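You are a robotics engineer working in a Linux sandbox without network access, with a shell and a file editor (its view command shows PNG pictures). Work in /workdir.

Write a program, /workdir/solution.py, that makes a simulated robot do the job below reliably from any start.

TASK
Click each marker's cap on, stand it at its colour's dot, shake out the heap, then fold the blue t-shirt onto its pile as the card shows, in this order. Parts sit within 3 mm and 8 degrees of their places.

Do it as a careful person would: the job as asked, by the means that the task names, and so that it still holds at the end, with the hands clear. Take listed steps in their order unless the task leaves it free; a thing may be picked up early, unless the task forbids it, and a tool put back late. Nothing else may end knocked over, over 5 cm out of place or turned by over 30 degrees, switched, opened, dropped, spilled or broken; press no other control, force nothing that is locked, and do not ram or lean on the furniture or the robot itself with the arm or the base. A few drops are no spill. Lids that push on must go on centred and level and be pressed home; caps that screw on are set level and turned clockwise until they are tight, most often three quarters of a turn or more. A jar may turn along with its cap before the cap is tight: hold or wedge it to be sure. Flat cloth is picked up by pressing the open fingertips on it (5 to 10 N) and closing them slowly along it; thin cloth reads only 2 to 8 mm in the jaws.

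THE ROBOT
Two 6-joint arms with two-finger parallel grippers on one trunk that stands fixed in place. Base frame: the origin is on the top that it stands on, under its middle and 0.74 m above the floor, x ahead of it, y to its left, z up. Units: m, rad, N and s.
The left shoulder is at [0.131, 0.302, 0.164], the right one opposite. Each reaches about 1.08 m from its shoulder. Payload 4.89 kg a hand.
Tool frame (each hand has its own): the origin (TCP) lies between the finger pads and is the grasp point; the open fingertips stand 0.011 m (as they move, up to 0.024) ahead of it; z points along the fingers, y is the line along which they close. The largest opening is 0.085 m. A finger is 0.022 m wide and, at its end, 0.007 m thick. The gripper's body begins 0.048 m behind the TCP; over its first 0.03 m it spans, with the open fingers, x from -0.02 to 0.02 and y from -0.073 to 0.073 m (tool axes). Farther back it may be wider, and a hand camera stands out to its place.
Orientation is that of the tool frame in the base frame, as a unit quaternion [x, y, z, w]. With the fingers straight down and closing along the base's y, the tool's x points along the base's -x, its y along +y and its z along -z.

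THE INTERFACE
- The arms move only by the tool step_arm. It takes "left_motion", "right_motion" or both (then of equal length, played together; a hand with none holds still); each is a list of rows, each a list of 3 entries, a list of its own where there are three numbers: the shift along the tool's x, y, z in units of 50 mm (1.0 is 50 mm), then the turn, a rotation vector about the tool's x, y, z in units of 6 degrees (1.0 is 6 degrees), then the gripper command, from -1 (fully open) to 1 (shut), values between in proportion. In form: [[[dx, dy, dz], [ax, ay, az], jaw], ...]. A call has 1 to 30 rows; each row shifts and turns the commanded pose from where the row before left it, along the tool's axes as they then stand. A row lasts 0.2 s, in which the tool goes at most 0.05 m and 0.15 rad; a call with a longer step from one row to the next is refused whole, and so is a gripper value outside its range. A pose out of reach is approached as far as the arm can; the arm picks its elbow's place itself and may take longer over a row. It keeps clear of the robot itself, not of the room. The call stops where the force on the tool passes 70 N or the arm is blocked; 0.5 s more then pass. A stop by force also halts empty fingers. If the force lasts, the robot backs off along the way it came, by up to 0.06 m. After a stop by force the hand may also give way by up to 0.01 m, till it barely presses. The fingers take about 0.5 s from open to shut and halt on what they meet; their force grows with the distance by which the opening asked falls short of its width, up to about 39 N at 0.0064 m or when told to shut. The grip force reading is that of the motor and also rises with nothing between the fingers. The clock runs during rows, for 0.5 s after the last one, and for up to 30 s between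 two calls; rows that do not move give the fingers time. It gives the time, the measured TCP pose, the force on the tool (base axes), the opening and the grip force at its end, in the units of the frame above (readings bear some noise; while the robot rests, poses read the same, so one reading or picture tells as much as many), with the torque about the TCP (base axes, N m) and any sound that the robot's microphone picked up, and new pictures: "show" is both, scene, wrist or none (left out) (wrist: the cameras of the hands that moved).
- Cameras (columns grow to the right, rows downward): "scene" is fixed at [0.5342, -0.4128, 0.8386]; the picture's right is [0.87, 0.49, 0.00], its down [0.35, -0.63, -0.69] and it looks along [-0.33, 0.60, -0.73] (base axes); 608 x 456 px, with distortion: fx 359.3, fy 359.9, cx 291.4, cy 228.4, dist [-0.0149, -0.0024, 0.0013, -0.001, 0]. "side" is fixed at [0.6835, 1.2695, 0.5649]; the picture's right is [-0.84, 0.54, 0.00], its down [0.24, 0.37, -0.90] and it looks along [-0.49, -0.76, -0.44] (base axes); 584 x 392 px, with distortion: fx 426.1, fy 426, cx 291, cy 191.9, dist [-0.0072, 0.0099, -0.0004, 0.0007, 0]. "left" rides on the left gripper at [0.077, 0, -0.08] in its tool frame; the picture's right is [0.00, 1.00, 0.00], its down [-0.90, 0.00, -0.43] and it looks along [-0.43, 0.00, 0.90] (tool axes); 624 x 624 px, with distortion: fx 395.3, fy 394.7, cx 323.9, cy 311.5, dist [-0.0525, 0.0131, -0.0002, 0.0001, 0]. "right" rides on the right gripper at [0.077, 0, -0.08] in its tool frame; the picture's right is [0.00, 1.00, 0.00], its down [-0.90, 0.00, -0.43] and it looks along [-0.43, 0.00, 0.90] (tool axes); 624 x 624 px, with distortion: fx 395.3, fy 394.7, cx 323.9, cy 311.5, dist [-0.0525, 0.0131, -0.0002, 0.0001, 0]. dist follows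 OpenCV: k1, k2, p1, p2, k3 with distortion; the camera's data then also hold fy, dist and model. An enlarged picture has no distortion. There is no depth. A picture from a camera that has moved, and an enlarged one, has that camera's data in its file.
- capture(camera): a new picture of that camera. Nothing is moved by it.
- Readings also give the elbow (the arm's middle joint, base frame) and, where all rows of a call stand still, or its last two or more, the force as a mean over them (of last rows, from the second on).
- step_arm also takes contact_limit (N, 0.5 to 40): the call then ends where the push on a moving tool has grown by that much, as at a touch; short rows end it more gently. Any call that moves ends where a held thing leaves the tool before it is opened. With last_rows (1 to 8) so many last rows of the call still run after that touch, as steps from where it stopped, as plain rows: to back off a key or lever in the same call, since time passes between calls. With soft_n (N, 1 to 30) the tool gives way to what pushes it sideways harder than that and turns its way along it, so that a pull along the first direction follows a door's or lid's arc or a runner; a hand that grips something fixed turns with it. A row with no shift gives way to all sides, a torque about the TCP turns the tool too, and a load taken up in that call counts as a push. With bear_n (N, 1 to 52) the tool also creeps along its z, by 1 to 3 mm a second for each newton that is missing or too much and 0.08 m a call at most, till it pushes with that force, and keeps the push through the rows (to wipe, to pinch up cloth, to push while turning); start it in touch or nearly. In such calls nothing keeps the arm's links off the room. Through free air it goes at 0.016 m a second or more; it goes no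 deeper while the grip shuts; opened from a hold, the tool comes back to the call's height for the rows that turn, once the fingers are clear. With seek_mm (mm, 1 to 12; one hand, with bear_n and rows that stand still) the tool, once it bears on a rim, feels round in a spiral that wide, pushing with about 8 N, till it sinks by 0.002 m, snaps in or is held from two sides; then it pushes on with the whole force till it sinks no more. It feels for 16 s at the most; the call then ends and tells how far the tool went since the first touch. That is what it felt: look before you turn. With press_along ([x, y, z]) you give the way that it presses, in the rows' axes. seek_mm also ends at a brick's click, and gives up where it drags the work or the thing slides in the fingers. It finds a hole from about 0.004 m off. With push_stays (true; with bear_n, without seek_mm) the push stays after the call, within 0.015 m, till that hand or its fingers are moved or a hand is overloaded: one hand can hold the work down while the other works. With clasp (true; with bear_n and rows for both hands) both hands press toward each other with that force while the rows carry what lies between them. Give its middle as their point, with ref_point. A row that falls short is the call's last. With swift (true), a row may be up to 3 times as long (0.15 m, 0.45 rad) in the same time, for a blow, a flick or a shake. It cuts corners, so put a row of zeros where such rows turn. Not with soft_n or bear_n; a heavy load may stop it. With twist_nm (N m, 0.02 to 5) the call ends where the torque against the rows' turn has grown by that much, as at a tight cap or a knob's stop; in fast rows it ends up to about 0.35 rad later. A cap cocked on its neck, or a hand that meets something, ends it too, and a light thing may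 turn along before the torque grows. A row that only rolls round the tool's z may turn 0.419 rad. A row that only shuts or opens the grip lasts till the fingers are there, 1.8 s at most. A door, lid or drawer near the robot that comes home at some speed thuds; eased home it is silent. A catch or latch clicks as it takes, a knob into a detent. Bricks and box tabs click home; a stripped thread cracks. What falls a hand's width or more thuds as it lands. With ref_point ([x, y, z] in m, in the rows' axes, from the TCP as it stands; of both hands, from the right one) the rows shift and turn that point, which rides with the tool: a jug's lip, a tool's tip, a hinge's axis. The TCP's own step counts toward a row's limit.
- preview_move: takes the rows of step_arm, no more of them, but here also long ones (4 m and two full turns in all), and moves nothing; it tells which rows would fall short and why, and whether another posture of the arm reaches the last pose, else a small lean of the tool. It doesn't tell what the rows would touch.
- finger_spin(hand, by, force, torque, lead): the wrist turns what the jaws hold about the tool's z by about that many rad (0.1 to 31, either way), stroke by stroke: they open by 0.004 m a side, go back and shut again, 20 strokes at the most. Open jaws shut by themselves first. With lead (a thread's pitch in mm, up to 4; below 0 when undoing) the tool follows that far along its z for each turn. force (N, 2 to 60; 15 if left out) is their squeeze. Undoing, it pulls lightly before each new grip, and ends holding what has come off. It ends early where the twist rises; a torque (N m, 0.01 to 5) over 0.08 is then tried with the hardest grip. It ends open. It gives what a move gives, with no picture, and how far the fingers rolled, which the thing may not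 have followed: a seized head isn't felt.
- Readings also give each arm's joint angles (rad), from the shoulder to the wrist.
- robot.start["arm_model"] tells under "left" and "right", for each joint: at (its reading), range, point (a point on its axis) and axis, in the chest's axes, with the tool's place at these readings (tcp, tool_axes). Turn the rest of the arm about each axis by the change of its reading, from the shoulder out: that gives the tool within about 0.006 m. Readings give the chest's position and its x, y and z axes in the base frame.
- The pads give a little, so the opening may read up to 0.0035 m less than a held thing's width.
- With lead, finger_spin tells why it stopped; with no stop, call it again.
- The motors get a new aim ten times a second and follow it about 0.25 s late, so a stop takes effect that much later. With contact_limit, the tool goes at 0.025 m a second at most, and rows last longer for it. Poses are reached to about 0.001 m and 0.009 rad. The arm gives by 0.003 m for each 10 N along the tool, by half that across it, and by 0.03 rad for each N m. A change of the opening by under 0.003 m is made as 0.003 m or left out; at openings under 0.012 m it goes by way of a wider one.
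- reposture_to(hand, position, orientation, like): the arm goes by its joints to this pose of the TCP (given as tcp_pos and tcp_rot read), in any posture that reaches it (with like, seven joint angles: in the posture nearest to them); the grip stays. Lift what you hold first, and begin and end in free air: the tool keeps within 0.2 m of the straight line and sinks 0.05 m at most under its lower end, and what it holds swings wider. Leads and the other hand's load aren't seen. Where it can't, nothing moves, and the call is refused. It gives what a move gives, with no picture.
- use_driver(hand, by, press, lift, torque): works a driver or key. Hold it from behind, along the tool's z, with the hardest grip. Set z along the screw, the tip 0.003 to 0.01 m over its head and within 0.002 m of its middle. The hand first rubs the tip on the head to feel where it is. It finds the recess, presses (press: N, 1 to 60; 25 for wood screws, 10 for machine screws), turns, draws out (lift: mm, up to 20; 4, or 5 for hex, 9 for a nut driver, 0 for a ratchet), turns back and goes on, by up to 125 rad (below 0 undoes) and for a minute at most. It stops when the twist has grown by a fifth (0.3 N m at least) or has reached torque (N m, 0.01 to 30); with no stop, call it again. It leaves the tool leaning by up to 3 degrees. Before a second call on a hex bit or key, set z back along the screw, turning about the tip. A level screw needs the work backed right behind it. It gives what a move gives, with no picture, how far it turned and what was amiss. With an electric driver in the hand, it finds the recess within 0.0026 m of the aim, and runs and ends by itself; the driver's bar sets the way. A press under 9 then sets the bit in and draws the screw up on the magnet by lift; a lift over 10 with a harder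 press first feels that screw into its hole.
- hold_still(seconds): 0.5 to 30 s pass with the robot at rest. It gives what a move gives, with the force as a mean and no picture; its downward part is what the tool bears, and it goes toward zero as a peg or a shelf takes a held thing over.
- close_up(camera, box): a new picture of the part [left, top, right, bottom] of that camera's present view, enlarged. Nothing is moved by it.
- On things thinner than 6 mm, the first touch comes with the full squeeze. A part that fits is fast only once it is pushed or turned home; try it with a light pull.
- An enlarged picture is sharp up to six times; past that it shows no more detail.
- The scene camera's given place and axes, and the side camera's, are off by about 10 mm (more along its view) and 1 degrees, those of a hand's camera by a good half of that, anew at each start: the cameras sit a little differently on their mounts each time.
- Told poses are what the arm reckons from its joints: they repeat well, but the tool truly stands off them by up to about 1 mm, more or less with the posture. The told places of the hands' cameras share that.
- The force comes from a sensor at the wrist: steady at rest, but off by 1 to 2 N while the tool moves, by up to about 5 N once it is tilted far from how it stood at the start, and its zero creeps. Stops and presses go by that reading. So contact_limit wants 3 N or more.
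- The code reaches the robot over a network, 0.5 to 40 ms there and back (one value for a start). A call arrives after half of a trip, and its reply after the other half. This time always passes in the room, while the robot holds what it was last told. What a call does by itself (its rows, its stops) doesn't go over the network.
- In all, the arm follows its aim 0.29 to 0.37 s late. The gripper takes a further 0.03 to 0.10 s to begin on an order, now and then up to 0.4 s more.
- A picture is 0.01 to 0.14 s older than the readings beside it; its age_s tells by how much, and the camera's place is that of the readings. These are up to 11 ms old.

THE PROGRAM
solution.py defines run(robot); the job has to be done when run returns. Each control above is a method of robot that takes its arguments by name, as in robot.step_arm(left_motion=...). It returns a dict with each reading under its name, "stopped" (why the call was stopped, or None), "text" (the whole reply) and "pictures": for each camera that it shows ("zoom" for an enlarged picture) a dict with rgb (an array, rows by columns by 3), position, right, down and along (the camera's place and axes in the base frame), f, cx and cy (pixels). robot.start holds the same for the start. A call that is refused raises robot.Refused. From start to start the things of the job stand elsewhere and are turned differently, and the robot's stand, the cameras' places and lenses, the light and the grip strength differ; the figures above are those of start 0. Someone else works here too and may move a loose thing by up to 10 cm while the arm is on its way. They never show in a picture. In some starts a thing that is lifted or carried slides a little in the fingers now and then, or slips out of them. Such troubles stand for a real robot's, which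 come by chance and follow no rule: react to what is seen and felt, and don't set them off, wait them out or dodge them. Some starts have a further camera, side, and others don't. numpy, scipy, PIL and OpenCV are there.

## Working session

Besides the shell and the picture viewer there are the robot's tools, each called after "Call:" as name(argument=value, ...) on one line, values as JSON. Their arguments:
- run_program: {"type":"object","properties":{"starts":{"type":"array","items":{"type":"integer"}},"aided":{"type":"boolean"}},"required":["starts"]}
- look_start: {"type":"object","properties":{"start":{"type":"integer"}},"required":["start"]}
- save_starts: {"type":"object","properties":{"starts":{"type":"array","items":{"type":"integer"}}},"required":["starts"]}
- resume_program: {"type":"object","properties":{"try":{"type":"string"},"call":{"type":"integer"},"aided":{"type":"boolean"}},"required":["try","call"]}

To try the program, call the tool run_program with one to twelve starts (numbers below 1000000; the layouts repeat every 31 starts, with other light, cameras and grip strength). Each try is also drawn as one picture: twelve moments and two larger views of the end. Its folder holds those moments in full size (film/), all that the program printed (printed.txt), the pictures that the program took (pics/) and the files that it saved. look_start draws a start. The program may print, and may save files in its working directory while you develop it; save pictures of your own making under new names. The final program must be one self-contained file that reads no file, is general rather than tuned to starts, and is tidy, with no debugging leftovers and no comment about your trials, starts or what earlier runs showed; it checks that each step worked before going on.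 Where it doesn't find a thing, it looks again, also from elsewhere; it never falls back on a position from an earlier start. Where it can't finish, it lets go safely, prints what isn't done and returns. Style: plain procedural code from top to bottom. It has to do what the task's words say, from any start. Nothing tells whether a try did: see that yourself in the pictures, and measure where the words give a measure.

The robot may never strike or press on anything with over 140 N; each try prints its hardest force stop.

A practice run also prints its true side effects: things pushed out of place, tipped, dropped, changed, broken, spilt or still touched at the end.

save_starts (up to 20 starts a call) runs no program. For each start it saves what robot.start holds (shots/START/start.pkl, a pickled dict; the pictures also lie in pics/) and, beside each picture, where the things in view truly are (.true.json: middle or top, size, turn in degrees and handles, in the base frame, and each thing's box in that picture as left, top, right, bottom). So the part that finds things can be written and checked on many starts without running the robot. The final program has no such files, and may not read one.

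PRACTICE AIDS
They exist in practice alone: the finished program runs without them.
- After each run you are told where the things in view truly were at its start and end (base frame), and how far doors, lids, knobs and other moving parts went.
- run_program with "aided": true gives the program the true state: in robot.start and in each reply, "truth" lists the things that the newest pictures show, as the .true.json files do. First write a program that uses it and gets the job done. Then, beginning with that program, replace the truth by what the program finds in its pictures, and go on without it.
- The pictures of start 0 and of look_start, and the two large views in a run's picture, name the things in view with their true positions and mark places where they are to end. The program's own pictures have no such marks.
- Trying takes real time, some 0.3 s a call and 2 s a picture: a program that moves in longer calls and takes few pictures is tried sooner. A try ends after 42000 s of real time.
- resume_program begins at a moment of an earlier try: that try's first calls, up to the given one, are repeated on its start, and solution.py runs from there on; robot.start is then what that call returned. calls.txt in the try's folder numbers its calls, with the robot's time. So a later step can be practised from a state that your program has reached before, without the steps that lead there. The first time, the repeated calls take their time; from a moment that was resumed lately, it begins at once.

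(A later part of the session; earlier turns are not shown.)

```bash
cd /workdir && cat src/markers.py
```

```text
PARK = {"left": (vec(0.34, 0.72, 0.32), tool(180, 0)), "right": (vec(0.50, -0.30, 0.30), tool(180, 0))}
ASIDE = (vec(-0.1, 0.9, 0.3), tool(250, 0), OPEN)
SLOPES = [tool(heading, tilt)[:, 2] for tilt in (0, 15, 30, 45, 57) for heading in range(0, 360, 20 if tilt else 360)]


def lookout(hand, target, distance, headings, other=None, tilts=(8, 18, 28, 40, 55, 70)):
    """The steepest pose with room from which the hand's camera sees the target."""
    for tilt, heading in itertools.product(tilts, headings):
        p, R = aim(target, tool(heading, tilt), distance)
        if room(hand, p, R, other) > 0.015:
            return p, R, OPEN
    raise Stuck("there is no room to look")


def add_view(views, target, distance, heading, tilt):
    """Adds the right hand's view of the target from about this heading and tilt."""
    travel("right", *lookout("right", target, distance, heading + np.array([0, -20, 20, -40]), None, (tilt, tilt + 15)), high=0.12)
    views.append(snap("right"))


def park(hand):
    travel(hand, *PARK[hand], high=0.12)


def step_aside(hand):
    places = {"left": (vec(0.36, 0.58, 0.09), tool(150, 0)), "right": (vec(0.40, -0.30, 0.09) + S["shift"], tool(180, 35))}
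    travel(hand, *places[hand], high=0.085)


def grip(hand, width):
    go({hand: (*pose(hand), width)})


def place_room(middle):
    """Sets where the board and the table are, from the middle of the dots."""
    S["shift"] = at(middle - [0.1475, 0.108, 0], 0)
    S["table"] = np.array([[-0.33, -0.63], [0.52, 0.80]]) + S["shift"][:2]


def set_up_cameras():
    """Finds the marker block and measures, from its dots, how both hand cameras sit."""
    park("left")
    for place in [(0.42, -0.03, 0.40), (0.36, 0.10, 0.34), (0.40, -0.12, 0.34)]:
        travel("right", vec(*place), tool(180, 24))
        views = [snap("right")]
        dots = find_dots(views[0])
        if len(dots) == len(COLOURS):
            break
    else:
        raise Stuck("the marker block's dots aren't found")
    middle = on_level(views[0], list(dots.values()), BLOCK_TOP).mean(0)
    place_room(middle)
    for hand, turn, start in (("right", 1, 180), ("left", -1, 155)):
        for heading, tilt, distance, across in [(0, 12, 0.30, 0), (0, 45, 0.22, 0), (-55, 30, 0.21, 0.15), (5, 28, 0.24, -0.3)]:
            p, R = aim(middle, tool(start + turn * heading, tilt), distance, across, 0.1)
            if room(hand, p, R) > 0.005:
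                travel(hand, p, R)
                views.append(snap(hand))
        park(hand)
    if fit_mounts(views) > 1.5:
        raise Stuck("the views of the dots don't agree")
    place_room(dots_middle())


def dots_middle():
    return np.mean(list(S["dots"].values()), axis=0)


def along_block():
    ordered = sorted(S["dots"].values(), key=lambda p: p[1])
    return unit(at(ordered[-1] - ordered[0], 0))


def hole_of(colour):
    return at(S["dots"][colour] + 0.0283 * np.cross(Z, along_block()), BLOCK_TOP)


def find_block():
    """Measures anew where the dots are, from two near views that agree."""
    target, found = dots_middle(), []
    for heading, tilt, distance in [(180, 12, 0.30), (180, 45, 0.22), (150, 30, 0.22), (180, 30, 0.38), (200, 35, 0.24), (170, 25, 0.24)]:
        views = []
        dots = find_dots(views[0]) if attempt(add_view, views, target, distance, heading, tilt) else {}
        if len(dots) == len(COLOURS):
            found.append(on_level(views[0], [dots[c] for c in COLOURS], BLOCK_TOP))
            target = found[-1].mean(0)
        if len(found) > 1 and np.abs(found[-1] - found[-2]).max() < 0.003:
            print("block", (np.mean(found[-2:], axis=0) - list(S["dots"].values()))[[0, 3], :2].ravel() * 1000, np.abs(found[-1] - found[-2]).max())  #D
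            S["dots"] = dict(zip(COLOURS, np.mean(found[-2:], axis=0)))
            S["block moved"] = at(dots_middle() - [0.1475, 0.108, 0] - S["shift"], 0)
            return
    raise Stuck("the marker block's dots aren't found")


def slide_block(moved):
    """Slides the block by its near end till it stands so far from where it was at first."""
    for _ in range(3):
        if np.linalg.norm(moved - S["block moved"]) < 0.006:
            return
        along = along_block()
        R = tool(math.atan2(along[1], along[0]) / DEG + 180, -35)
        p = dots_middle() - 0.072 * along + 0.0205 * np.cross(Z, along) - 0.024 * Z - 0.008 * R[:, 2]
        travel("right", p - 0.06 * R[:, 2], R, OPEN, high=0.10)
        if not go(right=(p, R), step=0.01, contact_limit=5)["stopped"]:
            grip("right", 0.064)
            go(right=(p + moved - S["block moved"], R), step=0.005, contact_limit=12)
            say("slid")  #D
            grip("right", OPEN)
        go(right=(pose("right")[0] - 0.07 * R[:, 2], R))
        S["dots"] = {c: spot + at(pose("right")[0] + 0.07 * R[:, 2] - p, 0) for c, spot in S["dots"].items()}
        carry_standing()
        find_block()
        carry_standing()
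    raise Stuck("the marker block doesn't slide")


def standing_rod(colour):
    return {"colour": colour, "kind": "standing", "length": LENGTHS["capped"], "centre": at(hole_of(colour), 0.088), "axis": Z}


def carry_standing():
    S["rods"].update({(colour, kind): standing_rod(colour) for colour, kind in S["rods"] if kind == "standing"})


def clear_the_shoulder():
    """Slides the block away if the left shoulder would sweep through markers that stand in it."""
    x, y, _ = max(map(hole_of, COLOURS), key=lambda p: p[1]) - ARM_BASE * [1, -1, 1]
    slide_block(S["block moved"] - max(0, y + math.sqrt(max(0.252 ** 2 - x ** 2, 0))) * vec(-0.1, 1, 0))


def known(colour):
    kinds = {kind for c, kind in S["rods"] if c == colour}
    return bool(kinds & {"capped", "standing"}) or kinds == {"cap", "marker"}


def survey():
    """Looks over the board, then farther and from more sides, till every marker and cap is found."""
    ways = [(0.33, -0.10, 0.36, 180, 22), (0.15, -0.12, 0.33, 180, 10), (0.30, -0.12, 0.30, 215, 38), (0.15, -0.12, 0.30, 140, 35),
            (0.05, -0.04, 0.30, 140, 12), (0.05, -0.04, 0.34, 200, 30), (0.05, -0.17, 0.30, 190, 30), (0.05, -0.02, 0.30, 100, 25),
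            (0.30, -0.28, 0.35, 200, 15), (0.30, -0.28, 0.35, 150, 40), (0.35, 0.15, 0.35, 140, 15), (0.35, 0.15, 0.35, 190, 40),
            (0.20, 0.08, 0.33, 90, 8), (0.12, 0.18, 0.38, 130, 20), (-0.12, -0.12, 0.42, 170, 35), (-0.12, 0.0, 0.42, 130, 30)]
    views, standing = [], {key: rod for key, rod in S["rods"].items() if rod["kind"] == "standing"}
    park("left")
    for k, (x, y, *way) in enumerate(ways):
        attempt(add_view, views, vec(x, y, 0.02) + S["shift"], *(way + S["dice"].normal(size=3) * [0.01, 6, 3]))
        if k >= 3 and k % 2:
            S["rods"] = standing | find_rods(views, [c for c in COLOURS if (c, "standing") not in standing])
            if all(map(known, COLOURS)):
                break
    keep("survey", views)  #D
    print("survey", len(views), *[f"\n   {key} {r['centre']} {r['axis']} {r.get('miss', 0):.4f} {r.get('level')}" for key, r in S["rods"].items()])  #D


def hover_over(p, R):
    return p - 0.045 * R[..., 2] + 0.03 * Z, R


def grasps(rod, hand, spots, slopes, slant=0.85, lengthwise=False):
    """Ways to take the rod at these spots along it, with the fingers along each slope, the best first: (place, axes, opening)."""
    found, size = [], rod["length"] if lengthwise else 0.0185
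    for z, spot, side in itertools.product([z for z in slopes if abs(z @ rod["axis"]) < slant], spots, (1, -1)):
        across = unit(np.cross(z, rod["axis"]))
        R = frame(z - (z @ rod["axis"]) * rod["axis"], side * rod["axis"]) if lengthwise else frame(z, side * across)
        point, sine = rod["centre"] + spot * (across if lengthwise else rod["axis"]), abs(R[:, 2] @ rod["axis"])
        free = room(hand, *stacked([(point - 0.017 * R[:, 2], R), hover_over(point - 0.017 * R[:, 2], R)])).min()
        for depth, gap in itertools.product((0.0078, 0.0068) if free > 0.008 else (), (0.008, 0.003)):
            p = point - (tip_ahead(size) - 0.0036 - (depth - 0.0036 - 0.0074 * sine) / math.sqrt(1 - sine ** 2)) * R[:, 2]
            if min(clutter(*hand_balls(p, R, w), but=[(rod["colour"], rod["kind"])]) for w in (size, size + 2 * gap)) > 0.001:
                merit = min(free, 0.03) / 3 + depth + gap - 0.008 * R[2, 2] - 0.3 * abs(spot - spots[0])
                found.append((merit + 0.002 * S["failures"] * S["dice"].random(), p, R, size + 2 * gap))
                break
    return [way[1:] for way in sorted(found, key=lambda way: -way[0])]


def in_tool(rod, p, R):
    """The rod as it sits between the fingers of a tool at this pose."""
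    return dict(rod, centre=R.T @ (rod["centre"] - p) * [1, 0, 1], axis=R.T @ rod["axis"])


def holding(held, centre, axis, roll=0.0):
    """The tool pose that gives the held rod this middle and axis, with the fingers rolled by so much from their steepest."""
    mine = frame(held["axis"], Z if abs(held["axis"][2]) < 0.99 else X)
    R = spin(axis, roll * DEG) @ frame(axis, -Z if abs(axis[2]) < 0.99 else X) @ mine.T
    return centre - R @ held["centre"], R


def check_hold(*hands):
    if any(opening(hand) < 0.01 for hand in hands):
        raise Stuck("a cap or marker isn't in the fingers")


def pick(hand, rod, p, R, width):
    """Looks at the rod once more from just above, takes it and lifts it."""
    travel(hand, *hover_over(p, R), max(width, 0.04), high=0.10)
    views = [snap(hand)]
    seen = refit(views[0], rod) or (rod if S["failures"] % 2 else None)
    if seen is None:
        keep("lost", views)  #D
        raise Stuck("a cap or marker is no longer where it was")
    turn = spin(Z, math.atan2(np.cross(rod["axis"], seen["axis"])[2], rod["axis"] @ seen["axis"]))
    p, R = seen["centre"] + turn @ (p - rod["centre"]), turn @ R
    print("pick", hand, rod["colour"], rod["kind"], "moved", seen["centre"] - rod["centre"], "z", R[:, 2], "x", R[:, 0], width, S["last"]["time"])  #D
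    go({hand: (p - 0.03 * R[:, 2], R, width), "rows": 3})
    if go({hand: (p, R), "step": 0.005}, contact_limit=5)["stopped"] and np.linalg.norm(pose(hand)[0] - p) > 0.003:
        go({hand: hover_over(p, R)})
        raise Stuck("the fingers met something on their way down")
    grip(hand, 0.0)
    p, R = pose(hand)
    S["held"][hand] = in_tool(seen, p, R)
    del S["rods"][rod["colour"], rod["kind"]]
    go({hand: (p + 0.015 * Z, R), "step": 0.008}, {hand: hover_over(p, R)})
    say("lifted")  #D
    check_hold(hand)


def lay_down(hand, *wishes):
    """Puts the held rod down flat where there is room; if it can, with the wished middle and axis."""
    held, best = S["held"][hand], (-np.inf,)
    spots = [(vec(x, y, 0) + S["shift"], flat(a * DEG)) for x in (0.15, 0.19, 0.23, 0.285, 0.34, 0.395, 0.45) for y in (-0.16, -0.12, -0.07)
             for a in (range(0, 360, 45) if held["kind"] == "cap" else (45, 90, 135, 180))]
    for k, (spot, axis) in enumerate([*wishes, *spots]):
        rod = dict(held, centre=at(spot, 0.0192), axis=axis, level=True)
        p, R = holding(held, rod["centre"], axis)
        centres = np.linspace(ends(rod)[0], ends(rod)[1] + 0.03 * axis * (rod["kind"] == "marker"), 8)
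        if min(clutter(centres + 0.004 * Z, np.full(8, 0.0095)), clutter(*hand_balls(p + 0.003 * Z, R, opening(hand) + 0.012))) > 0:
            wide = min(clutter(centres + 0.012 * Z, np.full(8, 0.0095)), 0.012) + min([np.linalg.norm(r["centre"] - spot) for r in S["rods"].values()] + [0.07])
            free = min(room(hand, p, R), room(hand, at(hover_over(p, R)[0], 0.11), R))
            merit = wide + min(free, 0.03) + min(np.linalg.norm((spot - ARM_BASE)[:2]), 0.33) / 2 + (k < len(wishes))
            if free > 0.008 and merit > best[0]:
                best = (merit, p, R, rod)
    if len(best) == 1:
        raise Stuck("there is no room to put a thing down")
    _, p, R, rod = best
    travel(hand, p + 0.025 * Z, R, high=0.085)
    go({hand: (p - 0.002 * Z, R), "step": 0.004}, contact_limit=3)
    print("laid", rod["centre"], rod["axis"], pose(hand)[0] - p)  #D
    grip(hand, opening(hand) + 0.014)
    del S["held"][hand]
    S["rods"][rod["colour"], rod["kind"]], S["laid"][rod["colour"]] = dict(rod, centre=at(rod["centre"], 0.018)), rod["axis"]
    go({hand: (pose(hand)[0] - 0.03 * R[:, 2], R)}, {hand: (at(hover_over(p, R)[0], 0.11), R)})
    step_aside(hand)


def drag_out(rod):
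    """Presses on a rod that the fingers can't get around, and draws it lengthwise to where there is more room."""
    key, best = (rod["colour"], rod["kind"]), (0.008,)
    for way, heading, tilt in itertools.product((1, -1), range(0, 360, 15), range(-50, 51, 10)):
        R, along = tool(heading, tilt), way * unit(at(rod["axis"], 0))
        p = fingers_at(rod["centre"] + 0.008 * along + RADIUS * Z, R)
        poses = stacked([hover_over(p, R), (p, R), (p + 0.035 * along, R), (p + 0.07 * along, R), hover_over(p + 0.07 * along, R)])
        ahead = [clutter(rod["centre"][None] + far * along + 0.02 * Z, np.zeros(1), but=[key]) for far in rod["length"] / 2 + np.linspace(0.01, 0.07, 7)]
        free = min(room("right", *poses).min(), clutter(*hand_balls(*poses, 0.0), but=[key]).min() + 0.008, 0.025)
        best = max(best, (free + (free > 0.008) * (np.mean(ahead) + 0.003 * abs(R[:, 1] @ along) - 0.00005 * abs(tilt)), p, R, along), key=lambda b: b[0])
    if len(best) == 1:
        raise Stuck(f"the {rod['colour']} {rod['kind']} can't be reached")
    _, p, R, along = best
    print("drag", key, best[0], R[:, 2], R[:, 1], along)  #D
    travel("right", *hover_over(p, R), 0.0, high=0.10)
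    go(right=(p + 0.012 * Z, R))
    go(right=(p + 0.001 * Z, R), step=0.004)
    go({"right": pose("right"), "rows": 3}, {"right": (pose("right")[0] + 0.07 * along, R), "step": 0.004}, bear_n=4)
    say("dragged")  #D
    go({"right": (pose("right")[0] + 0.008 * Z, R), "step": 0.003}, {"right": hover_over(*pose("right"))})
    del S["rods"][key]


def move_into_the_open(rod):
    """Puts a rod that lies awkwardly where it is easier to take."""
    for hand, lengthwise in itertools.product(("right", "left"), (False, True)):
        if not lengthwise:
            ways = grasps(rod, hand, (0, 0.007, -0.007, 0.014, -0.014), SLOPES)
        elif rod["kind"] == "cap" and rod["axis"][2] == 0:
            ways = grasps(rod, hand, (0, 0.005, -0.005, 0.008, -0.008), SLOPES, 0.2, True)
        if ways:
            pick(hand, rod, *ways[0])
            return lay_down(hand)
    drag_out(rod)


def meeting(cap, marker):
    """How the left hand brings the marker and the right one the cap together: the room that they have, the marker's way and the two poses."""
    joint, best = vec(0.34, -0.11, 0.085) + S["shift"], (-np.inf,)
    for heading, mine, theirs in itertools.product(range(150, 391, 30), (-45, -25, 0, 25, 45), (-45, -25, 0, 25, 45)):
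        way = flat(heading * DEG)
        a, b = holding(marker, joint - 0.05 * way, way, mine), holding(cap, joint + 0.021 * way, -way, theirs)
        free = min(room("left", *a, b), room("right", *b, a), 0.04) - 0.0001 * (abs(mine) + abs(theirs))
        if free > best[0]:
            (c, r), (d, s) = hand_balls(*a, 0.03), hand_balls(*b, 0.04)
            free = min(free, apart(c, d, r[:, None] + s), 3 * clutter(c, r), 3 * clutter(d, s), 2 * room("left", *a),
                       *(room("right", b[0] + back, b[1], a) for back in (0.06 * way, -0.04 * b[1][:, 2])))
            best = max(best, (free, way, a, b), key=lambda m: m[0])
    print("meeting", best[0], best[1], best[2][1][:, 2], best[3][1][:, 2])  #D
    if best[0] < 0.002:
        raise Stuck("the hands have no room to meet")
    return best[1:]


def mouth_side(cap):
    """1 if the held cap's axis points to its mouth, else -1: the end that faces the camera is either a plain disc or a ring."""
    v, (p, R) = snap("right"), pose("right")
    centre, axis = p + R @ cap["centre"], R @ cap["axis"]
    side = 1 if axis @ (v["place"] - centre) > 0 else -1
    keep("mouth", [dict(v, centre=centre, axis=side * axis)])  #D
    for beyond in np.linspace(0.017, 0.025, 9):
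        end = centre + side * axis * beyond
        disc = sample(v, np.vstack([ring(end, axis, r) for r in (0.002, 0.004, 0.0055, 0.007)]))
        past = sample(v, ring(end + side * axis * 0.003, axis, RADIUS))
        if tinted(disc, cap["colour"]).mean() > 0.95 and tinted(past, cap["colour"]).mean() < 0.7 and np.log(disc.max(1) + 6).std() < 0.06:
            print("mouth away")  #D
            return -side
    print("mouth near")  #D
    return side


def push_together():
    """Puts the held cap over the held marker's tip and pushes till it clicks. False if the tip meets the cap's closed end."""
    way, a, (p, R) = meeting(S["held"]["right"], S["held"]["left"])
    travel("left", *a, high=0.085)
    travel("right", p + 0.048 * way, R, high=0.085)
    go(right=(p - 0.004 * way, R), step=0.004, contact_limit=4)
    check_hold(*HANDS)
    inside = (pose("right")[0] - p) @ way < 0.014
    print("short by", round((pose("right")[0] - p) @ way, 4))  #D
    for _ in range(24 * int(inside)):
        heard = go(right=(pose("right")[0] - 0.002 * way, R)).get("heard")
        if heard:
            print("heard", heard, round(force("right") @ way), round((pose("right")[0] - pose("left")[0] - p + a[0]) @ way, 4))  #D
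            check_hold(*HANDS)
            return True
        if force("right") @ way > 52:
            break
    say("no click")  #D
    go(right=(p + 0.06 * way, R), step=0.012)
    step_aside("right")
    return False


def cap_grasps(colour):
    cap = S["rods"][colour, "cap"]
    return grasps(cap, "right", (0, 0.006, -0.006), SLOPES, 0.4) * cap["level"]


def click_cap(colour):
    """Takes the cap in the right hand and the marker in the left, clicks them together and lays the marker back."""
    step_aside("right")
    for_cap, cap, marker = cap_grasps(colour), S["rods"].pop((colour, "cap")), S["rods"][colour, "marker"]
    for_marker = grasps(marker, "left", (-0.018,), SLOPES[:19], 0.3) * marker["level"]
    S["rods"][colour, "cap"] = cap
    for rod, ways in [(cap, for_cap), (marker, for_marker)]:
        if not ways:
            return move_into_the_open(rod)
    pick("right", cap, *for_cap[0])
    S["held"]["right"]["axis"] *= mouth_side(S["held"]["right"])
    step_aside("right")
    pick("left", marker, *for_marker[0])
    if not push_together():
        S["held"]["right"]["axis"] *= -1
        if not push_together():
            raise Stuck(f"the {colour} cap doesn't click on")
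    held = S["held"]["left"]
    S["held"] = {"left": dict(held, kind="capped", length=LENGTHS["capped"], centre=held["centre"] + 0.021 * held["axis"])}
    grip("right", 0.035)
    p, R = pose("right")
    go(right=(p - 0.04 * R[:, 2], R))
    step_aside("right")
    lay_down("left", (marker["centre"] + 0.018 * marker["axis"], marker["axis"]))


def stands(colour):
    """Whether a picture shows the marker, with its cap, upright in its hole."""
    for heading, tilt in [(180, 50), (160, 60), (200, 45)]:
        views = []
        if attempt(add_view, views, at(hole_of(colour), 0.10), 0.26, heading, tilt):
            share = tinted(sample(views[0], hole_of(colour) + np.linspace(0.005, 0.105, 40)[:, None] * Z), colour).mean()
            print("stands", colour, share, *[(t["centre"], t.get("tilt")) for t in views[0].get("truth") or [] if t["name"] in (colour + " marker", "marker block")], hole_of(colour))  #D
            if share > 0.75:
                return True
    return False


def stand(colour):
    """Takes the capped marker aslant, turns it upright and lowers it into the hole at its dot."""
    travel("left", *ASIDE, high=0.12)
    clear_the_shoulder()
    rod, hole, front, best = S["rods"][colour, "capped"], hole_of(colour), np.cross(along_block(), Z), (0.005,)
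    slopes = [unit(-Z - math.tan(tilt * DEG) * rod["axis"]) for tilt in (10, 20, 30)]
    for rank, way in enumerate(grasps(rod, "right", (0.015, 0.0), slopes) * rod["level"]):
        for roll in range(0, 360, 15):
            q, Q = holding(in_tool(rod, *way[:2]), standing_rod(colour)["centre"], Z, roll)
            poses = stacked([(q, Q), (q + 0.06 * Z, Q), (q + 0.07 * Z + 0.13 * front, Q), (q + 0.05 * front, Q)])
            free = min(room("right", *poses).min(), 3 * clutter(*hand_balls(*poses, 0.028)).min(), 0.03)
            best = max(best, (free - 0.02 * (1 + unit(at(Q[:, 2], 0)) @ front) - 0.0003 * rank, way, roll), key=lambda b: b[0])
    if len(best) == 1:
        return move_into_the_open(rod)
    print("stand", colour, best[0], best[2])  #D
    pick("right", rod, *best[1])
    p, R = holding(S["held"]["right"], hole + rod["length"] / 2 * Z, Z, best[2])
    travel("right", at(pose("right")[0], 0.17), pose("right")[1])
    travel("right", p + 0.04 * Z + 0.13 * front, R)
    v = snap("right")
    keep("carry", [v])  #D
    moves = [np.linalg.norm(on_level(v, pixel, BLOCK_TOP) - S["dots"][c]) for c, pixel in find_dots(v).items()]
    print("dots", np.array(moves))  #D
    if moves and np.median(moves) > 0.008:
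        raise Stuck("the marker block has been moved")
    go({"right": (p + 0.025 * Z, R)}, {"right": (p + 0.012 * Z, R), "step": 0.01})
    if go(right=(p - 0.015 * Z, R), step=0.003, contact_limit=3)["stopped"] and pose("right")[0][2] > p[2] - 0.008:
        check_hold("right")
        print("touch", p - pose("right")[0])  #D
        call("step_arm", right_motion=[[[0, 0, 0], [0, 0, 0], 1.0]] * 3, bear_n=6, seek_mm=5, press_along=(R.T @ -Z).tolist())
    go(right=(at(pose("right")[0], p[2] - 0.045), R), step=0.004, contact_limit=4)
    check_hold("right")
    print("sunk", p - pose("right")[0], force("right"))  #D
    if pose("right")[0][2] > p[2] - 0.02:
        go({"right": (at(pose("right")[0], p[2] + 0.04), R), "step": 0.01}, {"right": (p + 0.04 * Z + 0.13 * front, R)})
        raise Stuck(f"the {colour} marker doesn't go into its hole")
    grip("right", 0.028)
    del S["held"]["right"]
    q = pose("right")[0] - 0.04 * unit(at(R[:, 2], 0))
    go({"right": (q, R), "step": 0.015}, {"right": (at(q + 0.05 * front, 0.17), R)})
    S["rods"][colour, "standing"] = standing_rod(colour)
    if not stands(colour):
        del S["rods"][colour, "standing"]
        raise Stuck(f"the {colour} marker doesn't stand in its hole")


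def put_rods_down():
    """Lays down whatever the hands still hold, and forgets where the loose things were."""
    for hand in ("right", "left"):
        if hand not in S["held"] or opening(hand) < 0.01:
            S["held"].pop(hand, None)
            attempt(grip, hand, max(0.035, opening(hand)))
        attempt(step_aside, hand)
    for hand in list(S["held"]):
        if not any(attempt(lay_down, hand) or hand not in S["held"] for _ in range(3)):
            raise Stuck("a cap or marker can't be put down")
    survey()
    find_block()


def place_markers():
    """Caps all markers, then stands them up. A colour with which that fails waits till the others have had their turn."""
    failures = dict.fromkeys(COLOURS, 0)
    for _ in range(40):
        if not all(known(c) or failures[c] > 5 for c in COLOURS):
            survey()
        failures = {c: count + 3 * (not known(c)) for c, count in failures.items()}
        loose = [c for c in COLOURS if (c, "standing") not in S["rods"] and failures[c] < 6]
        if not loose:
            return
        bare = [c for c in loose if (c, "capped") not in S["rods"]]
        order = sorted(filter(known, bare), key=lambda c: (not cap_grasps(c), -S["rods"][c, "cap"]["centre"][0])) if bare else sorted(loose, key=lambda c: -S["dots"][c][1])
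        if order:
            colour = min(order, key=lambda c: failures[c] // 2)
            S["failures"] = failures[colour]
            if not attempt(click_cap if bare else stand, colour):
                failures[colour] += 1
                attempt(put_rods_down)
```

```bash
cd /workdir && cat src/kin.py src/cam.py src/rods.py
```

```text
FIXED = np.array([[[0.085, -0.217, 0], [0.485, 0.213, 0.009]], [[0.083, -0.217, 0], [0.487, -0.206, 0.021]], [[0.083, 0.202, 0], [0.487, 0.213, 0.021]],
                  [[0.093, 0.023, 0], [0.161, 0.193, BLOCK_TOP]], [[0.22, -0.032, 0], [0.475, 0.19, 0.052]]])
# For each part of an arm, from the shoulder to the fingers: its count of spheres, their radius, and the radius that the robot itself keeps clear.
LINKS = np.array([(3, 0.074, 0.093), (8, 0.06, 0.072), (2, 0.064, 0.089), (10, 0.048, 0.05), (4, 0.046, 0.053), (2, 0.046, 0.053), (6, 0.044, 0.043),
                  (2, 0.028, 0.022), (2, 0.018, 0.018), (1, 0.012, 0.03)])
ARM_RADII, GUARD_RADII = np.repeat(LINKS[:, 1:], LINKS[:, 0].astype(int), axis=0).T
OWN_GUARDS = GUARD_RADII[:, None] + GUARD_RADII
GUARDS = OWN_GUARDS + 0.005
GUARDS[:29, [34, -1]] += 0.028
GUARDS = np.maximum(GUARDS, GUARDS.T)


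def dot(a, b):
    return (a * b).sum(-1, keepdims=True)


def arm(hand, p, R):
    """The arm's posture for tool poses: its last joint's angle, its margin to the joint limits, and the middles of spheres that cover it."""
    mirror = vec(1, 1 if hand == "right" else -1, 1)
    x, y, z, p = R[..., 0] * mirror, R[..., 1] * mirror, R[..., 2] * mirror, p * mirror
    wrist = p - 0.242 * z
    to_x, to_y = dot(wrist - ARM_BASE, X), dot(wrist - ARM_BASE, Y)
    swing = np.arctan2(to_y, to_x) - np.arcsin(np.minimum(1.0, 0.134 / np.hypot(to_x, to_y)))
    out, side = np.cos(swing) * X + np.sin(swing) * Y, np.cos(swing) * Y - np.sin(swing) * X
    link = np.cross(z, side)
    link = link / np.sqrt(dot(link, link) + 1e-12)
    knuckle = wrist - 0.1 * link
    far, high = dot(knuckle - ARM_BASE, out), dot(knuckle - ARM_BASE, Z)
    bend = np.arccos(np.clip((far ** 2 + high ** 2 - 0.425 ** 2 - 0.392 ** 2) / (2 * 0.425 * 0.392), -1, 1))
    lift = np.arctan2(far, high) - np.arctan2(0.392 * np.sin(bend), 0.425 + 0.392 * np.cos(bend))
    pitch = lift + bend + np.arctan2(dot(link, Z), dot(link, out))
    roll = np.arctan2(dot(x, np.cross(link, z)), -dot(x, link))
    margins = [bend - 0.3, 2.8 - bend, lift + 1.6, pitch + 1.1, 4.7 - pitch, np.arccos(np.minimum(np.abs(dot(z, side)), 1)) - 0.3, 3.0 - np.abs(roll),
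               swing + 2.85, np.hypot(to_x, to_y) - 0.15]
    upper = np.sin(lift) * out + np.cos(lift) * Z
    elbow = ARM_BASE + 0.425 * upper
    links = [(ARM_BASE + 0.065 * side, ARM_BASE + 0.143 * side), (ARM_BASE - 0.035 * upper + 0.149 * side, elbow + 0.01 * upper + 0.1 * side),
             (elbow - 0.01 * upper + 0.08 * side, elbow - 0.028 * upper + 0.16 * side), (elbow + 0.005 * side, knuckle - 0.13 * side), (knuckle - 0.135 * side, knuckle - 0.01 * side),
             (knuckle + 0.025 * link, knuckle + 0.068 * link), (wrist - 0.025 * z, wrist + 0.16 * z), (p + 0.04 * x - 0.10 * z, p + 0.08 * x - 0.095 * z),
             (p - 0.055 * y - 0.052 * z, p + 0.055 * y - 0.052 * z), (p, p)]
    middles = np.concatenate([np.linspace(a, b, int(n), axis=-2) for (a, b), n in zip(links, LINKS[:, 0])], axis=-2) * mirror
    return roll[..., 0] * mirror[1], np.min(margins, axis=0)[..., 0], middles


def hand_balls(p, R, width):
    """Spheres that cover the fingers, the gripper's body and its camera."""
    tip, half = tip_ahead(width), width / 2
    finger = [(x * (0.011 - r), half + r, tip - back, r) for back, r in [(0.0036, 0.0036), (0.011, 0.004), (0.02, 0.006), (0.032, 0.008)] for x in (-1, 0, 1)]
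    finger += [(0, half + 0.016, tip - 0.05, 0.014), (0, 0.04 + 0.3 * half, -0.055, 0.02), (0, 0.02, -0.07, 0.022)]
    balls = np.array(finger + [(x, -y, z, r) for x, y, z, r in finger] + [(0, 0, -0.11, 0.044), (0, 0, -0.16, 0.044), (0.08, 0, -0.09, 0.028), (0.05, 0, -0.10, 0.025)])
    return p[..., None, :] + balls[:, :3] @ np.swapaxes(R, -1, -2), balls[:, 3]


def boxes():
    placed = FIXED + S["shift"]
    placed[3] += S["block moved"]
    placed[4] += S["pile moved"]
    return placed


def clutter(centres, radii, but=(), tall=False):
    """How far these spheres keep from the table and from what is on it, or only from the tall things."""
    x, y, z = np.moveaxis(centres, -1, 0)
    outside = np.maximum(boxes()[:, 0] - centres[..., None, :], centres[..., None, :] - boxes()[:, 1])
    far = [(np.linalg.norm(np.maximum(outside, 0), axis=-1) + np.minimum(outside.max(-1), 0)).min(-1)]
    if not tall:
        far += [z + 0.04 * (y > S["table"][1, 1] + radii), np.hypot(x, y) - np.where(z < 0.14, 0.056, 0.03), np.hypot(x - ARM_BASE[0], np.abs(y) + ARM_BASE[1]) - 0.08]
    for key, rod in S["rods"].items():
        if key not in but and (rod["kind"] == "standing" or not tall):
            reach = rod["length"] / 2 - 0.005
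            along = np.clip(dot(centres - rod["centre"], rod["axis"]), -reach, reach + 0.03 * (rod["kind"] == "marker"))
            far.append(np.linalg.norm(centres - rod["centre"] - along * rod["axis"], axis=-1) - 0.01)
    return (np.min(far, axis=0) - radii).min(-1)


def apart(c, d, guards=GUARDS):
    """The gap between two sets of spheres; by default, those of the two arms."""
    squares = dot(c, c) + np.swapaxes(dot(d, d), -1, -2) - 2 * c @ np.swapaxes(d, -1, -2)
    return (np.sqrt(np.maximum(squares, 0)) - guards).min((-1, -2))


def gaps(margin, c):
    """How far an arm keeps from its limits, the walls, the table, the things on it, itself and the robot's fixed parts."""
    (x, y, z), r, (low, high) = np.moveaxis(c[..., :-1, :], -1, 0), ARM_RADII[:-1], S["table"]
    bases = np.hypot(np.hypot(x - ARM_BASE[0], np.abs(y) + ARM_BASE[1]), np.maximum(z - 0.18, 0)) - r - 0.072 - 0.034 * (np.arange(len(r)) == 34)
    around = np.min([x - low[0], y - low[1], z + 0.04 * (y > high[1] + r), np.hypot(x, y) - np.where(z - r / 2 < 0.12, 0.055, 0.028)], axis=0) - r
    itself = apart(c[..., 26:, :], c[..., :11, :], OWN_GUARDS[26:, :11])
    return np.min([margin / 2, around.min(-1), bases[..., 20:].min(-1), clutter(c[..., :-1, :], r, tall=True), itself], axis=0)


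def room(hand, p, R, other=None):
    _, margin, c = arm(hand, p, R)
    return np.minimum(gaps(margin, c), apart(c, arm(OTHER[hand], *(other or pose(OTHER[hand]))[:2])[2]))


def stacked(poses):
    return np.array([q[0] for q in poses]), np.array([q[1] for q in poses])


def sweep(hand, a, b, n):
    """n poses from a to b on a straight line; the tool rolls the way round that its last joint allows."""
    (p, R), (q, Q) = a[:2], b[:2]
    first, last = arm(hand, p, R)[0], arm(hand, q, Q)[0]
    lean = np.cross(R[:, 2], Q[:, 2])
    angle = math.atan2(np.linalg.norm(lean), R[:, 2] @ Q[:, 2])
    parts = np.arange(1, n + 1) / n
    poses = [(p + (q - p) * t, spin(lean, angle * t) @ R) for t in parts]
    rolls = first + (last - first) * parts - arm(hand, *stacked(poses))[0]
    return [(place, axes @ spin(Z, roll), *b[2:]) for (place, axes), roll in zip(poses, rolls)]


def route(hand, now, stops):
    """Rows from a pose through the stops, short enough for the tool's speed."""
    path = []
    for stop in stops:
        n = rows_between(now, stop, 0.048, 0.14)
        while True:
            leg = sweep(hand, now, stop, n)
            if all(rows_between(a, b, 0.049, 0.148) == 1 for a, b in zip([now] + leg, leg)) or n > 90:
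                break
            n += max(1, n // 4)
        path, now = path + leg, stop
    return path


def leeway(hand, poses, other):
    """For each pose, the room that the arm has and how far the hand keeps from the things on the table."""
    p, R = stacked(poses)
    return np.minimum(room(hand, p, R, other), clutter(*hand_balls(p, R, max(opening(hand), *poses[-1][2:], 0))))


def free_way(hand, start, goal, other, high):
    """Rows through free air between two poses: straight if there is room, else by ever wider detours. None if there is no way."""
    enough = min(0.015, max(leeway(hand, [start, goal], other).min(), 0) - 0.003)
    best, dice, (halfway, axes) = (enough - 0.008, None), np.random.default_rng(0), sweep(hand, start, goal[:2], 2)[0]
    for wide in [0, *np.linspace(0.04, 0.45, 150)]:
        level = high + dice.uniform(0, wide / 2)
        first, last = ([(at(p, level), R, *width)] * bool(p[2] < level - 0.002) for p, R, *width in (start[:2], goal))
        place = halfway + wide * unit(dice.normal(size=3))
        middle = [(at(place, max(place[2], level)), spin(dice.normal(size=3), dice.uniform(0, 1.5 * wide)) @ axes)] * bool(wide)
        if wide and leeway(hand, middle, other)[0] < enough:
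            continue
        path = route(hand, start, first + middle + last + [goal])
        best = max(best, (leeway(hand, path, other).min(), path), key=lambda b: b[0])
        if best[0] >= enough:
            break
    return best[1]


def travel(hand, p, R, *width, high=0.0):
    path = free_way(hand, pose(hand), (np.array(p, float), R, *width), pose(OTHER[hand]), high)
    if path is None:
        raise Stuck(f"the {hand} arm finds no free way")
    return play({hand: path})


def rest():
    return vec(0.42, -0.06, 0.28) + S["shift"], tool(130, 10)


def approach(goals):
    """The hands through free air to their poses: together if there is room, else one after the other."""
    paths = {h: route(h, pose(h), [g]) for h, g in goals.items()}
    if len(paths) == 2:
        count = max(len(p) for p in paths.values())
        paths = {h: p + p[-1:] * (count - len(p)) for h, p in paths.items()}
        if min(leeway(h, paths[h], stacked(paths[OTHER[h]])).min() for h in HANDS) > 0.01:
            return play(paths)
    moves = sorted(goals.items(), key=lambda move: -min(room(move[0], *move[1][:2]), 0.03))
    for order in [moves, moves[::-1], [("right", rest())] + sorted(moves, key=lambda move: move[0])][:len(moves) * 2 - 1]:
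        now, paths = {h: pose(h) for h in HANDS}, []
        for hand, goal in order:
            paths.append(room(hand, *goal[:2], now[OTHER[hand]]) > 0 and free_way(hand, now[hand], goal, now[OTHER[hand]], 0.08))
            now[hand] = goal
            if not paths[-1]:
                break
        else:
            return [play({hand: path}) for (hand, _), path in zip(order, paths)]
    raise Stuck("the arms find no free way")


def view(picture, hand):
    """A hand camera's picture with its lens, its told place, and the tool's axes when it was taken."""
    u, _, vt = np.linalg.svd(np.column_stack([picture["right"], picture["down"], picture["along"]]))
    lens = np.array([[picture["f"], 0, picture["cx"]], [0, picture.get("fy", picture["f"]), picture["cy"]], [0, 0, 1.0]])
    v = {"hand": hand, "rgb": picture["rgb"], "lens": lens, "dist": np.array(picture.get("dist", np.zeros(5)), float),
         "told": (np.array(picture["position"], float), u @ vt)}
    return mounted(v, S["mount"][hand])


def mounted(v, mount):
    place, axes = v["told"]
    return dict(v, place=place + axes @ mount[:3], axes=axes @ cv2.Rodrigues(mount[3:])[0])


def snap(hand):
    return view(S["robot"].capture(camera=hand)["pictures"][hand], hand)


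def project(v, points):
    local = (np.reshape(points, (-1, 3)) - v["place"]) @ v["axes"]
    xy = local[:, :2] / np.maximum(local[:, 2:], 1e-3)
    r2 = np.minimum((xy ** 2).sum(1, keepdims=True), 2.0)
    k1, k2, p1, p2, _ = v["dist"]
    x, y = xy[:, :1], xy[:, 1:]
    xy = xy * (1 + k1 * r2 + k2 * r2 ** 2) + np.hstack([2 * p1 * x * y + p2 * (r2 + 2 * x * x), p1 * (r2 + 2 * y * y) + 2 * p2 * x * y]) * (r2 < 2)
    return xy * v["lens"][[0, 1], [0, 1]] + v["lens"][:2, 2]


def rays(v, pixels):
    n = cv2.undistortPoints(np.array(pixels, float).reshape(-1, 1, 2), v["lens"], v["dist"]).reshape(-1, 2)
    return np.column_stack([n, np.ones(len(n))]) @ v["axes"].T


def on_level(v, pixels, z):
    d = rays(v, pixels)
    return v["place"] + d * (z - v["place"][2]) / d[:, 2:]


def warp(v, grid, layer=None):
    """The picture, or a layer of its size, laid onto a grid of points; black where the picture ends."""
    uv = project(v, grid).reshape(*grid.shape[:2], 2).astype(np.float32)
    return cv2.remap(v["rgb"] if layer is None else layer, uv[..., 0], uv[..., 1], cv2.INTER_LINEAR)


def sample(v, points):
    return warp(v, np.reshape(points, (1, -1, 3)))[0].astype(float)


def aim(target, R, distance, across=0.0, up=0.0):
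    """The tool pose from which its camera sees the target clear of the fingers."""
    return np.array(target, float) - R @ (CAMERA + distance * unit([up - 0.17, across, 1])), R


def chroma(rgb):
    logs = np.log(np.asarray(rgb, np.float32) + 6)
    return logs[..., 0] - logs[..., 1], logs[..., 2] - logs[..., 1]


def tinted(rgb, colour):
    a, b = chroma(rgb)
    tests = {"red": (a + 0.6 * b > 0.45) & (b < 0.15), "yellow": (a + b < np.interp(rgb[..., 1], [180, 235], [-0.48, -0.28])) & (a > -0.1),
             "green": (a + 0.5 * b < -0.55) & (a < -0.2) & (b < -0.15), "purple": (b > 0.28) & (a > 0.12),
             "blue": (b > 0.08) & (b - a > 0.3) & (a < 0), "white": (np.abs(a - 0.03) < 0.13) & (np.abs(b + 0.04) < 0.2)}
    return tests[colour] & (np.max(rgb, axis=-1) > (70 if colour == "white" else 22))


def blobs(v, colour):
    """The pixels of each patch of that colour."""
    mask = ndimage.binary_opening(tinted(cv2.GaussianBlur(v["rgb"], (0, 0), 0.7), colour))
    labels, _ = ndimage.label(ndimage.binary_fill_holes(ndimage.binary_closing(mask)))
    found = [np.argwhere(labels[box] == k + 1)[:, ::-1] + [box[1].start, box[0].start] for k, box in enumerate(ndimage.find_objects(labels))]
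    return [b for b in found if len(b) > 25]


def ring(centre, axis, radius, n=16):
    u = unit(np.cross(axis, Z if abs(axis[2]) < 0.9 else X))
    t = np.arange(n)[:, None] * 2 * math.pi / n
    return centre + radius * (np.cos(t) * u + np.sin(t) * np.cross(axis, u))


def find_dots(v):
    """The pixel of each colour's dot: a small round patch on a white strip."""
    dots = {}
    for colour in COLOURS:
        for blob in blobs(v, colour):
            points = on_level(v, blob, BLOCK_TOP)
            middle, spread = points.mean(0), np.sqrt(np.linalg.eigvalsh(np.cov(points[:, :2].T)))
            whole = blob.min() > 1 and blob.max() < len(v["rgb"]) - 2
            if whole and 0.002 < spread[0] and spread[1] < min(0.0045, 1.25 * spread[0]):
                if tinted(sample(v, ring(middle, Z, 0.0095)), "white").mean() > 0.5:
                    dots[colour] = project(v, middle)[0]
    return dots


def fit_mounts(views):
    """Where the hand cameras truly sit and where the dots are, from several views of the dots."""
    seen = [(v, find_dots(v)) for v in views]
    first = [np.median([on_level(v, d[c], BLOCK_TOP)[0] for v, d in seen if c in d], axis=0) for c in COLOURS]

    def misses(x):
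        mounts, dots = dict(zip(HANDS, x[:12].reshape(2, 6))), dict(zip(COLOURS, x[12:].reshape(4, 3)))
        out = [(project(mounted(v, mounts[v["hand"]]), dots[c])[0] - d[c]) / 0.7 for v, d in seen for c in d]
        return np.concatenate(out + [x[:12] / np.tile([0.005, 0.005, 0.012] + [0.01] * 3, 2), (x[14::3] - BLOCK_TOP) / 0.001])

    fit = least_squares(misses, np.r_[np.zeros(12), np.ravel(first)], x_scale=0.01, loss="soft_l1", f_scale=2.0)
    S["mount"] = dict(zip(HANDS, fit.x[:12].reshape(2, 6)))
    S["dots"] = dict(zip(COLOURS, fit.x[12:].reshape(4, 3)))
    return float(np.sqrt(np.mean(fit.fun ** 2)))


LENGTHS = {"cap": 0.042, "marker": 0.100, "capped": 0.142}
RADIUS = 0.0091
COMPASS = np.array([flat(k * math.pi / 12)[:2] for k in range(24)]).T


def ends(rod):
    return rod["centre"] - rod["axis"] * rod["length"] / 2, rod["centre"] + rod["axis"] * rod["length"] / 2


def outline_miss(v, blob, a, b):
    """By how many pixels the patch reaches past the outline of a rod from a to b, in each direction."""
    axis = unit(b - a)
    miss = (blob @ COMPASS).max(0) - (project(v, np.vstack([ring(a, axis, RADIUS), ring(b, axis, RADIUS)])) @ COMPASS).max(0)
    return miss - 0.8 * np.clip(miss.mean(), -2.0, 0.5)


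def fit_rod(sights, middle, axis, length):
    """The lying or standing rod whose outline best matches the patches in these views, and the miss that is left, in metres."""
    def rod(x):
        return {"centre": x[:3], "axis": spin(Z, x[3]) @ axis, "length": x[4] if axis[2] == 0 else length}

    def misses(x):
        return np.concatenate([outline_miss(v, blob, *ends(rod(x))) * np.linalg.norm(middle - v["place"]) / v["lens"][0, 0] for v, blob in sights])

    fit = least_squares(misses, np.r_[middle, 0, length], x_scale=[0.01, 0.01, 0.01, 0.3, 0.01], max_nfev=25)
    return dict(rod(fit.x), miss=np.sqrt(np.mean(fit.fun ** 2)))


def hulls(v, colour):
    whole = [b for b in blobs(v, colour) if b.min() > 1 and b.max() < len(v["rgb"]) - 2]
    return [cv2.convexHull(b.astype(np.int32))[:, 0].astype(float) for b in whole]


def guess(v, hull, z):
    points = on_level(v, hull, z)
    (x, y), sides, angle = cv2.minAreaRect((points[:, :2] * 1000).astype(np.float32))
    return vec(x, y, z * 1000) / 1000, flat((angle + 90 * (sides[1] > sides[0])) * DEG), max(sides) / 1000, min(sides) / 1000


def find_rods(views, colours):
    """Caps, markers and capped markers that lie about, by colour and kind; a marker's axis points to its tip."""
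    rods = {}
    for colour, level in itertools.product(colours, (0.018, 0.056)):
        seen = [[(v, h, *guess(v, h, level)) for h in hulls(v, colour)] for v in views]
        seen = [[s for s in group if 0.016 < s[4] < 0.18 and 0.012 < s[5] < 0.04] for group in seen]
        for one, two in itertools.combinations(seen, 2):
            for first, second in itertools.product(one, two):
                middle, axis, length = first[2:5]
                if unit(middle - first[0]["place"]) @ unit(middle - second[0]["place"]) > 0.98:
                    continue
                if np.linalg.norm(middle - second[2]) > 0.025 or abs(length - second[4]) > 0.04:
                    continue
                tries = [(middle, axis, length - 0.004)] + [(middle + 0.012 * Z, -Z, LENGTHS["cap"])] * (length < 0.06)
                rod = min((fit_rod([first[:2], second[:2]], *t) for t in tries), key=lambda r: r["miss"] + 0.1 * max(0, 0.036 - r["length"]))
                kind = min(LENGTHS, key=lambda k: abs(LENGTHS[k] - rod["length"]))
                floor = floor_under(rod["centre"])
                rod["miss"] += 0.1 * abs(LENGTHS[kind] - rod["length"]) + 0.0007 * (floor > 0.03)
                if rod["miss"] < rods.get((colour, kind), {"miss": 0.002})["miss"] and 0 < rod["centre"][2] - floor < 0.031:
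                    rods[colour, kind] = settle(dict(rod, colour=colour, kind=kind, length=LENGTHS[kind]), [first[0], second[0]])
    return rods


def settle(rod, views):
    """The rod set exactly on what bears it, and turned so that its axis points to the tip or the cap."""
    rest = floor_under(rod["centre"]) + (rod["length"] / 2 if rod["axis"][2] else 0.008 if rod["kind"] == "marker" else 0.009)
    rod["level"] = bool(abs(rod["centre"][2] - rest) < 0.005)
    if rod["level"]:
        rod["centre"] = at(rod["centre"], rest)
    if rod["kind"] == "marker":
        beyond = np.linspace(0.054, 0.066, 7)[:, None] * rod["axis"]
        tint = [sum(np.hypot(*chroma(sample(v, rod["centre"] + side * beyond))).mean() for v in views) for side in (1, -1)]
        rod["axis"] = rod["axis"] * (1 if tint[0] < tint[1] else -1)
    if rod["kind"] == "capped" and rod["axis"] @ S["laid"].get(rod["colour"], Y) < 0:
        rod["axis"] = -rod["axis"]
    return rod


def floor_under(p):
    return max([0.0] + [high[2] for low, high in boxes()[[0, 3, 4]] if (low[:2] - 0.002 < p[:2]).all() and (p[:2] < high[:2] + 0.002).all()])


def refit(v, rod):
    """The rod's place in one more view, or None if it isn't there."""
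    def placed(x):
        return dict(rod, centre=rod["centre"] + at(x, 0), axis=spin(Z, x[2]) @ rod["axis"])

    scale = np.linalg.norm(rod["centre"] - v["place"]) / v["lens"][0, 0]
    for hull in hulls(v, rod["colour"]):
        offset = guess(v, hull, rod["centre"][2])[0] - rod["centre"]
        if np.linalg.norm(offset) < 0.02:
            fit = least_squares(lambda x: outline_miss(v, hull, *ends(placed(x))) * scale, at(offset, 0), x_scale=[0.01, 0.01, 0.3], max_nfev=25)
            if np.sqrt(np.mean(fit.fun ** 2)) < 0.0015:
                return placed(fit.x)
    return None
```

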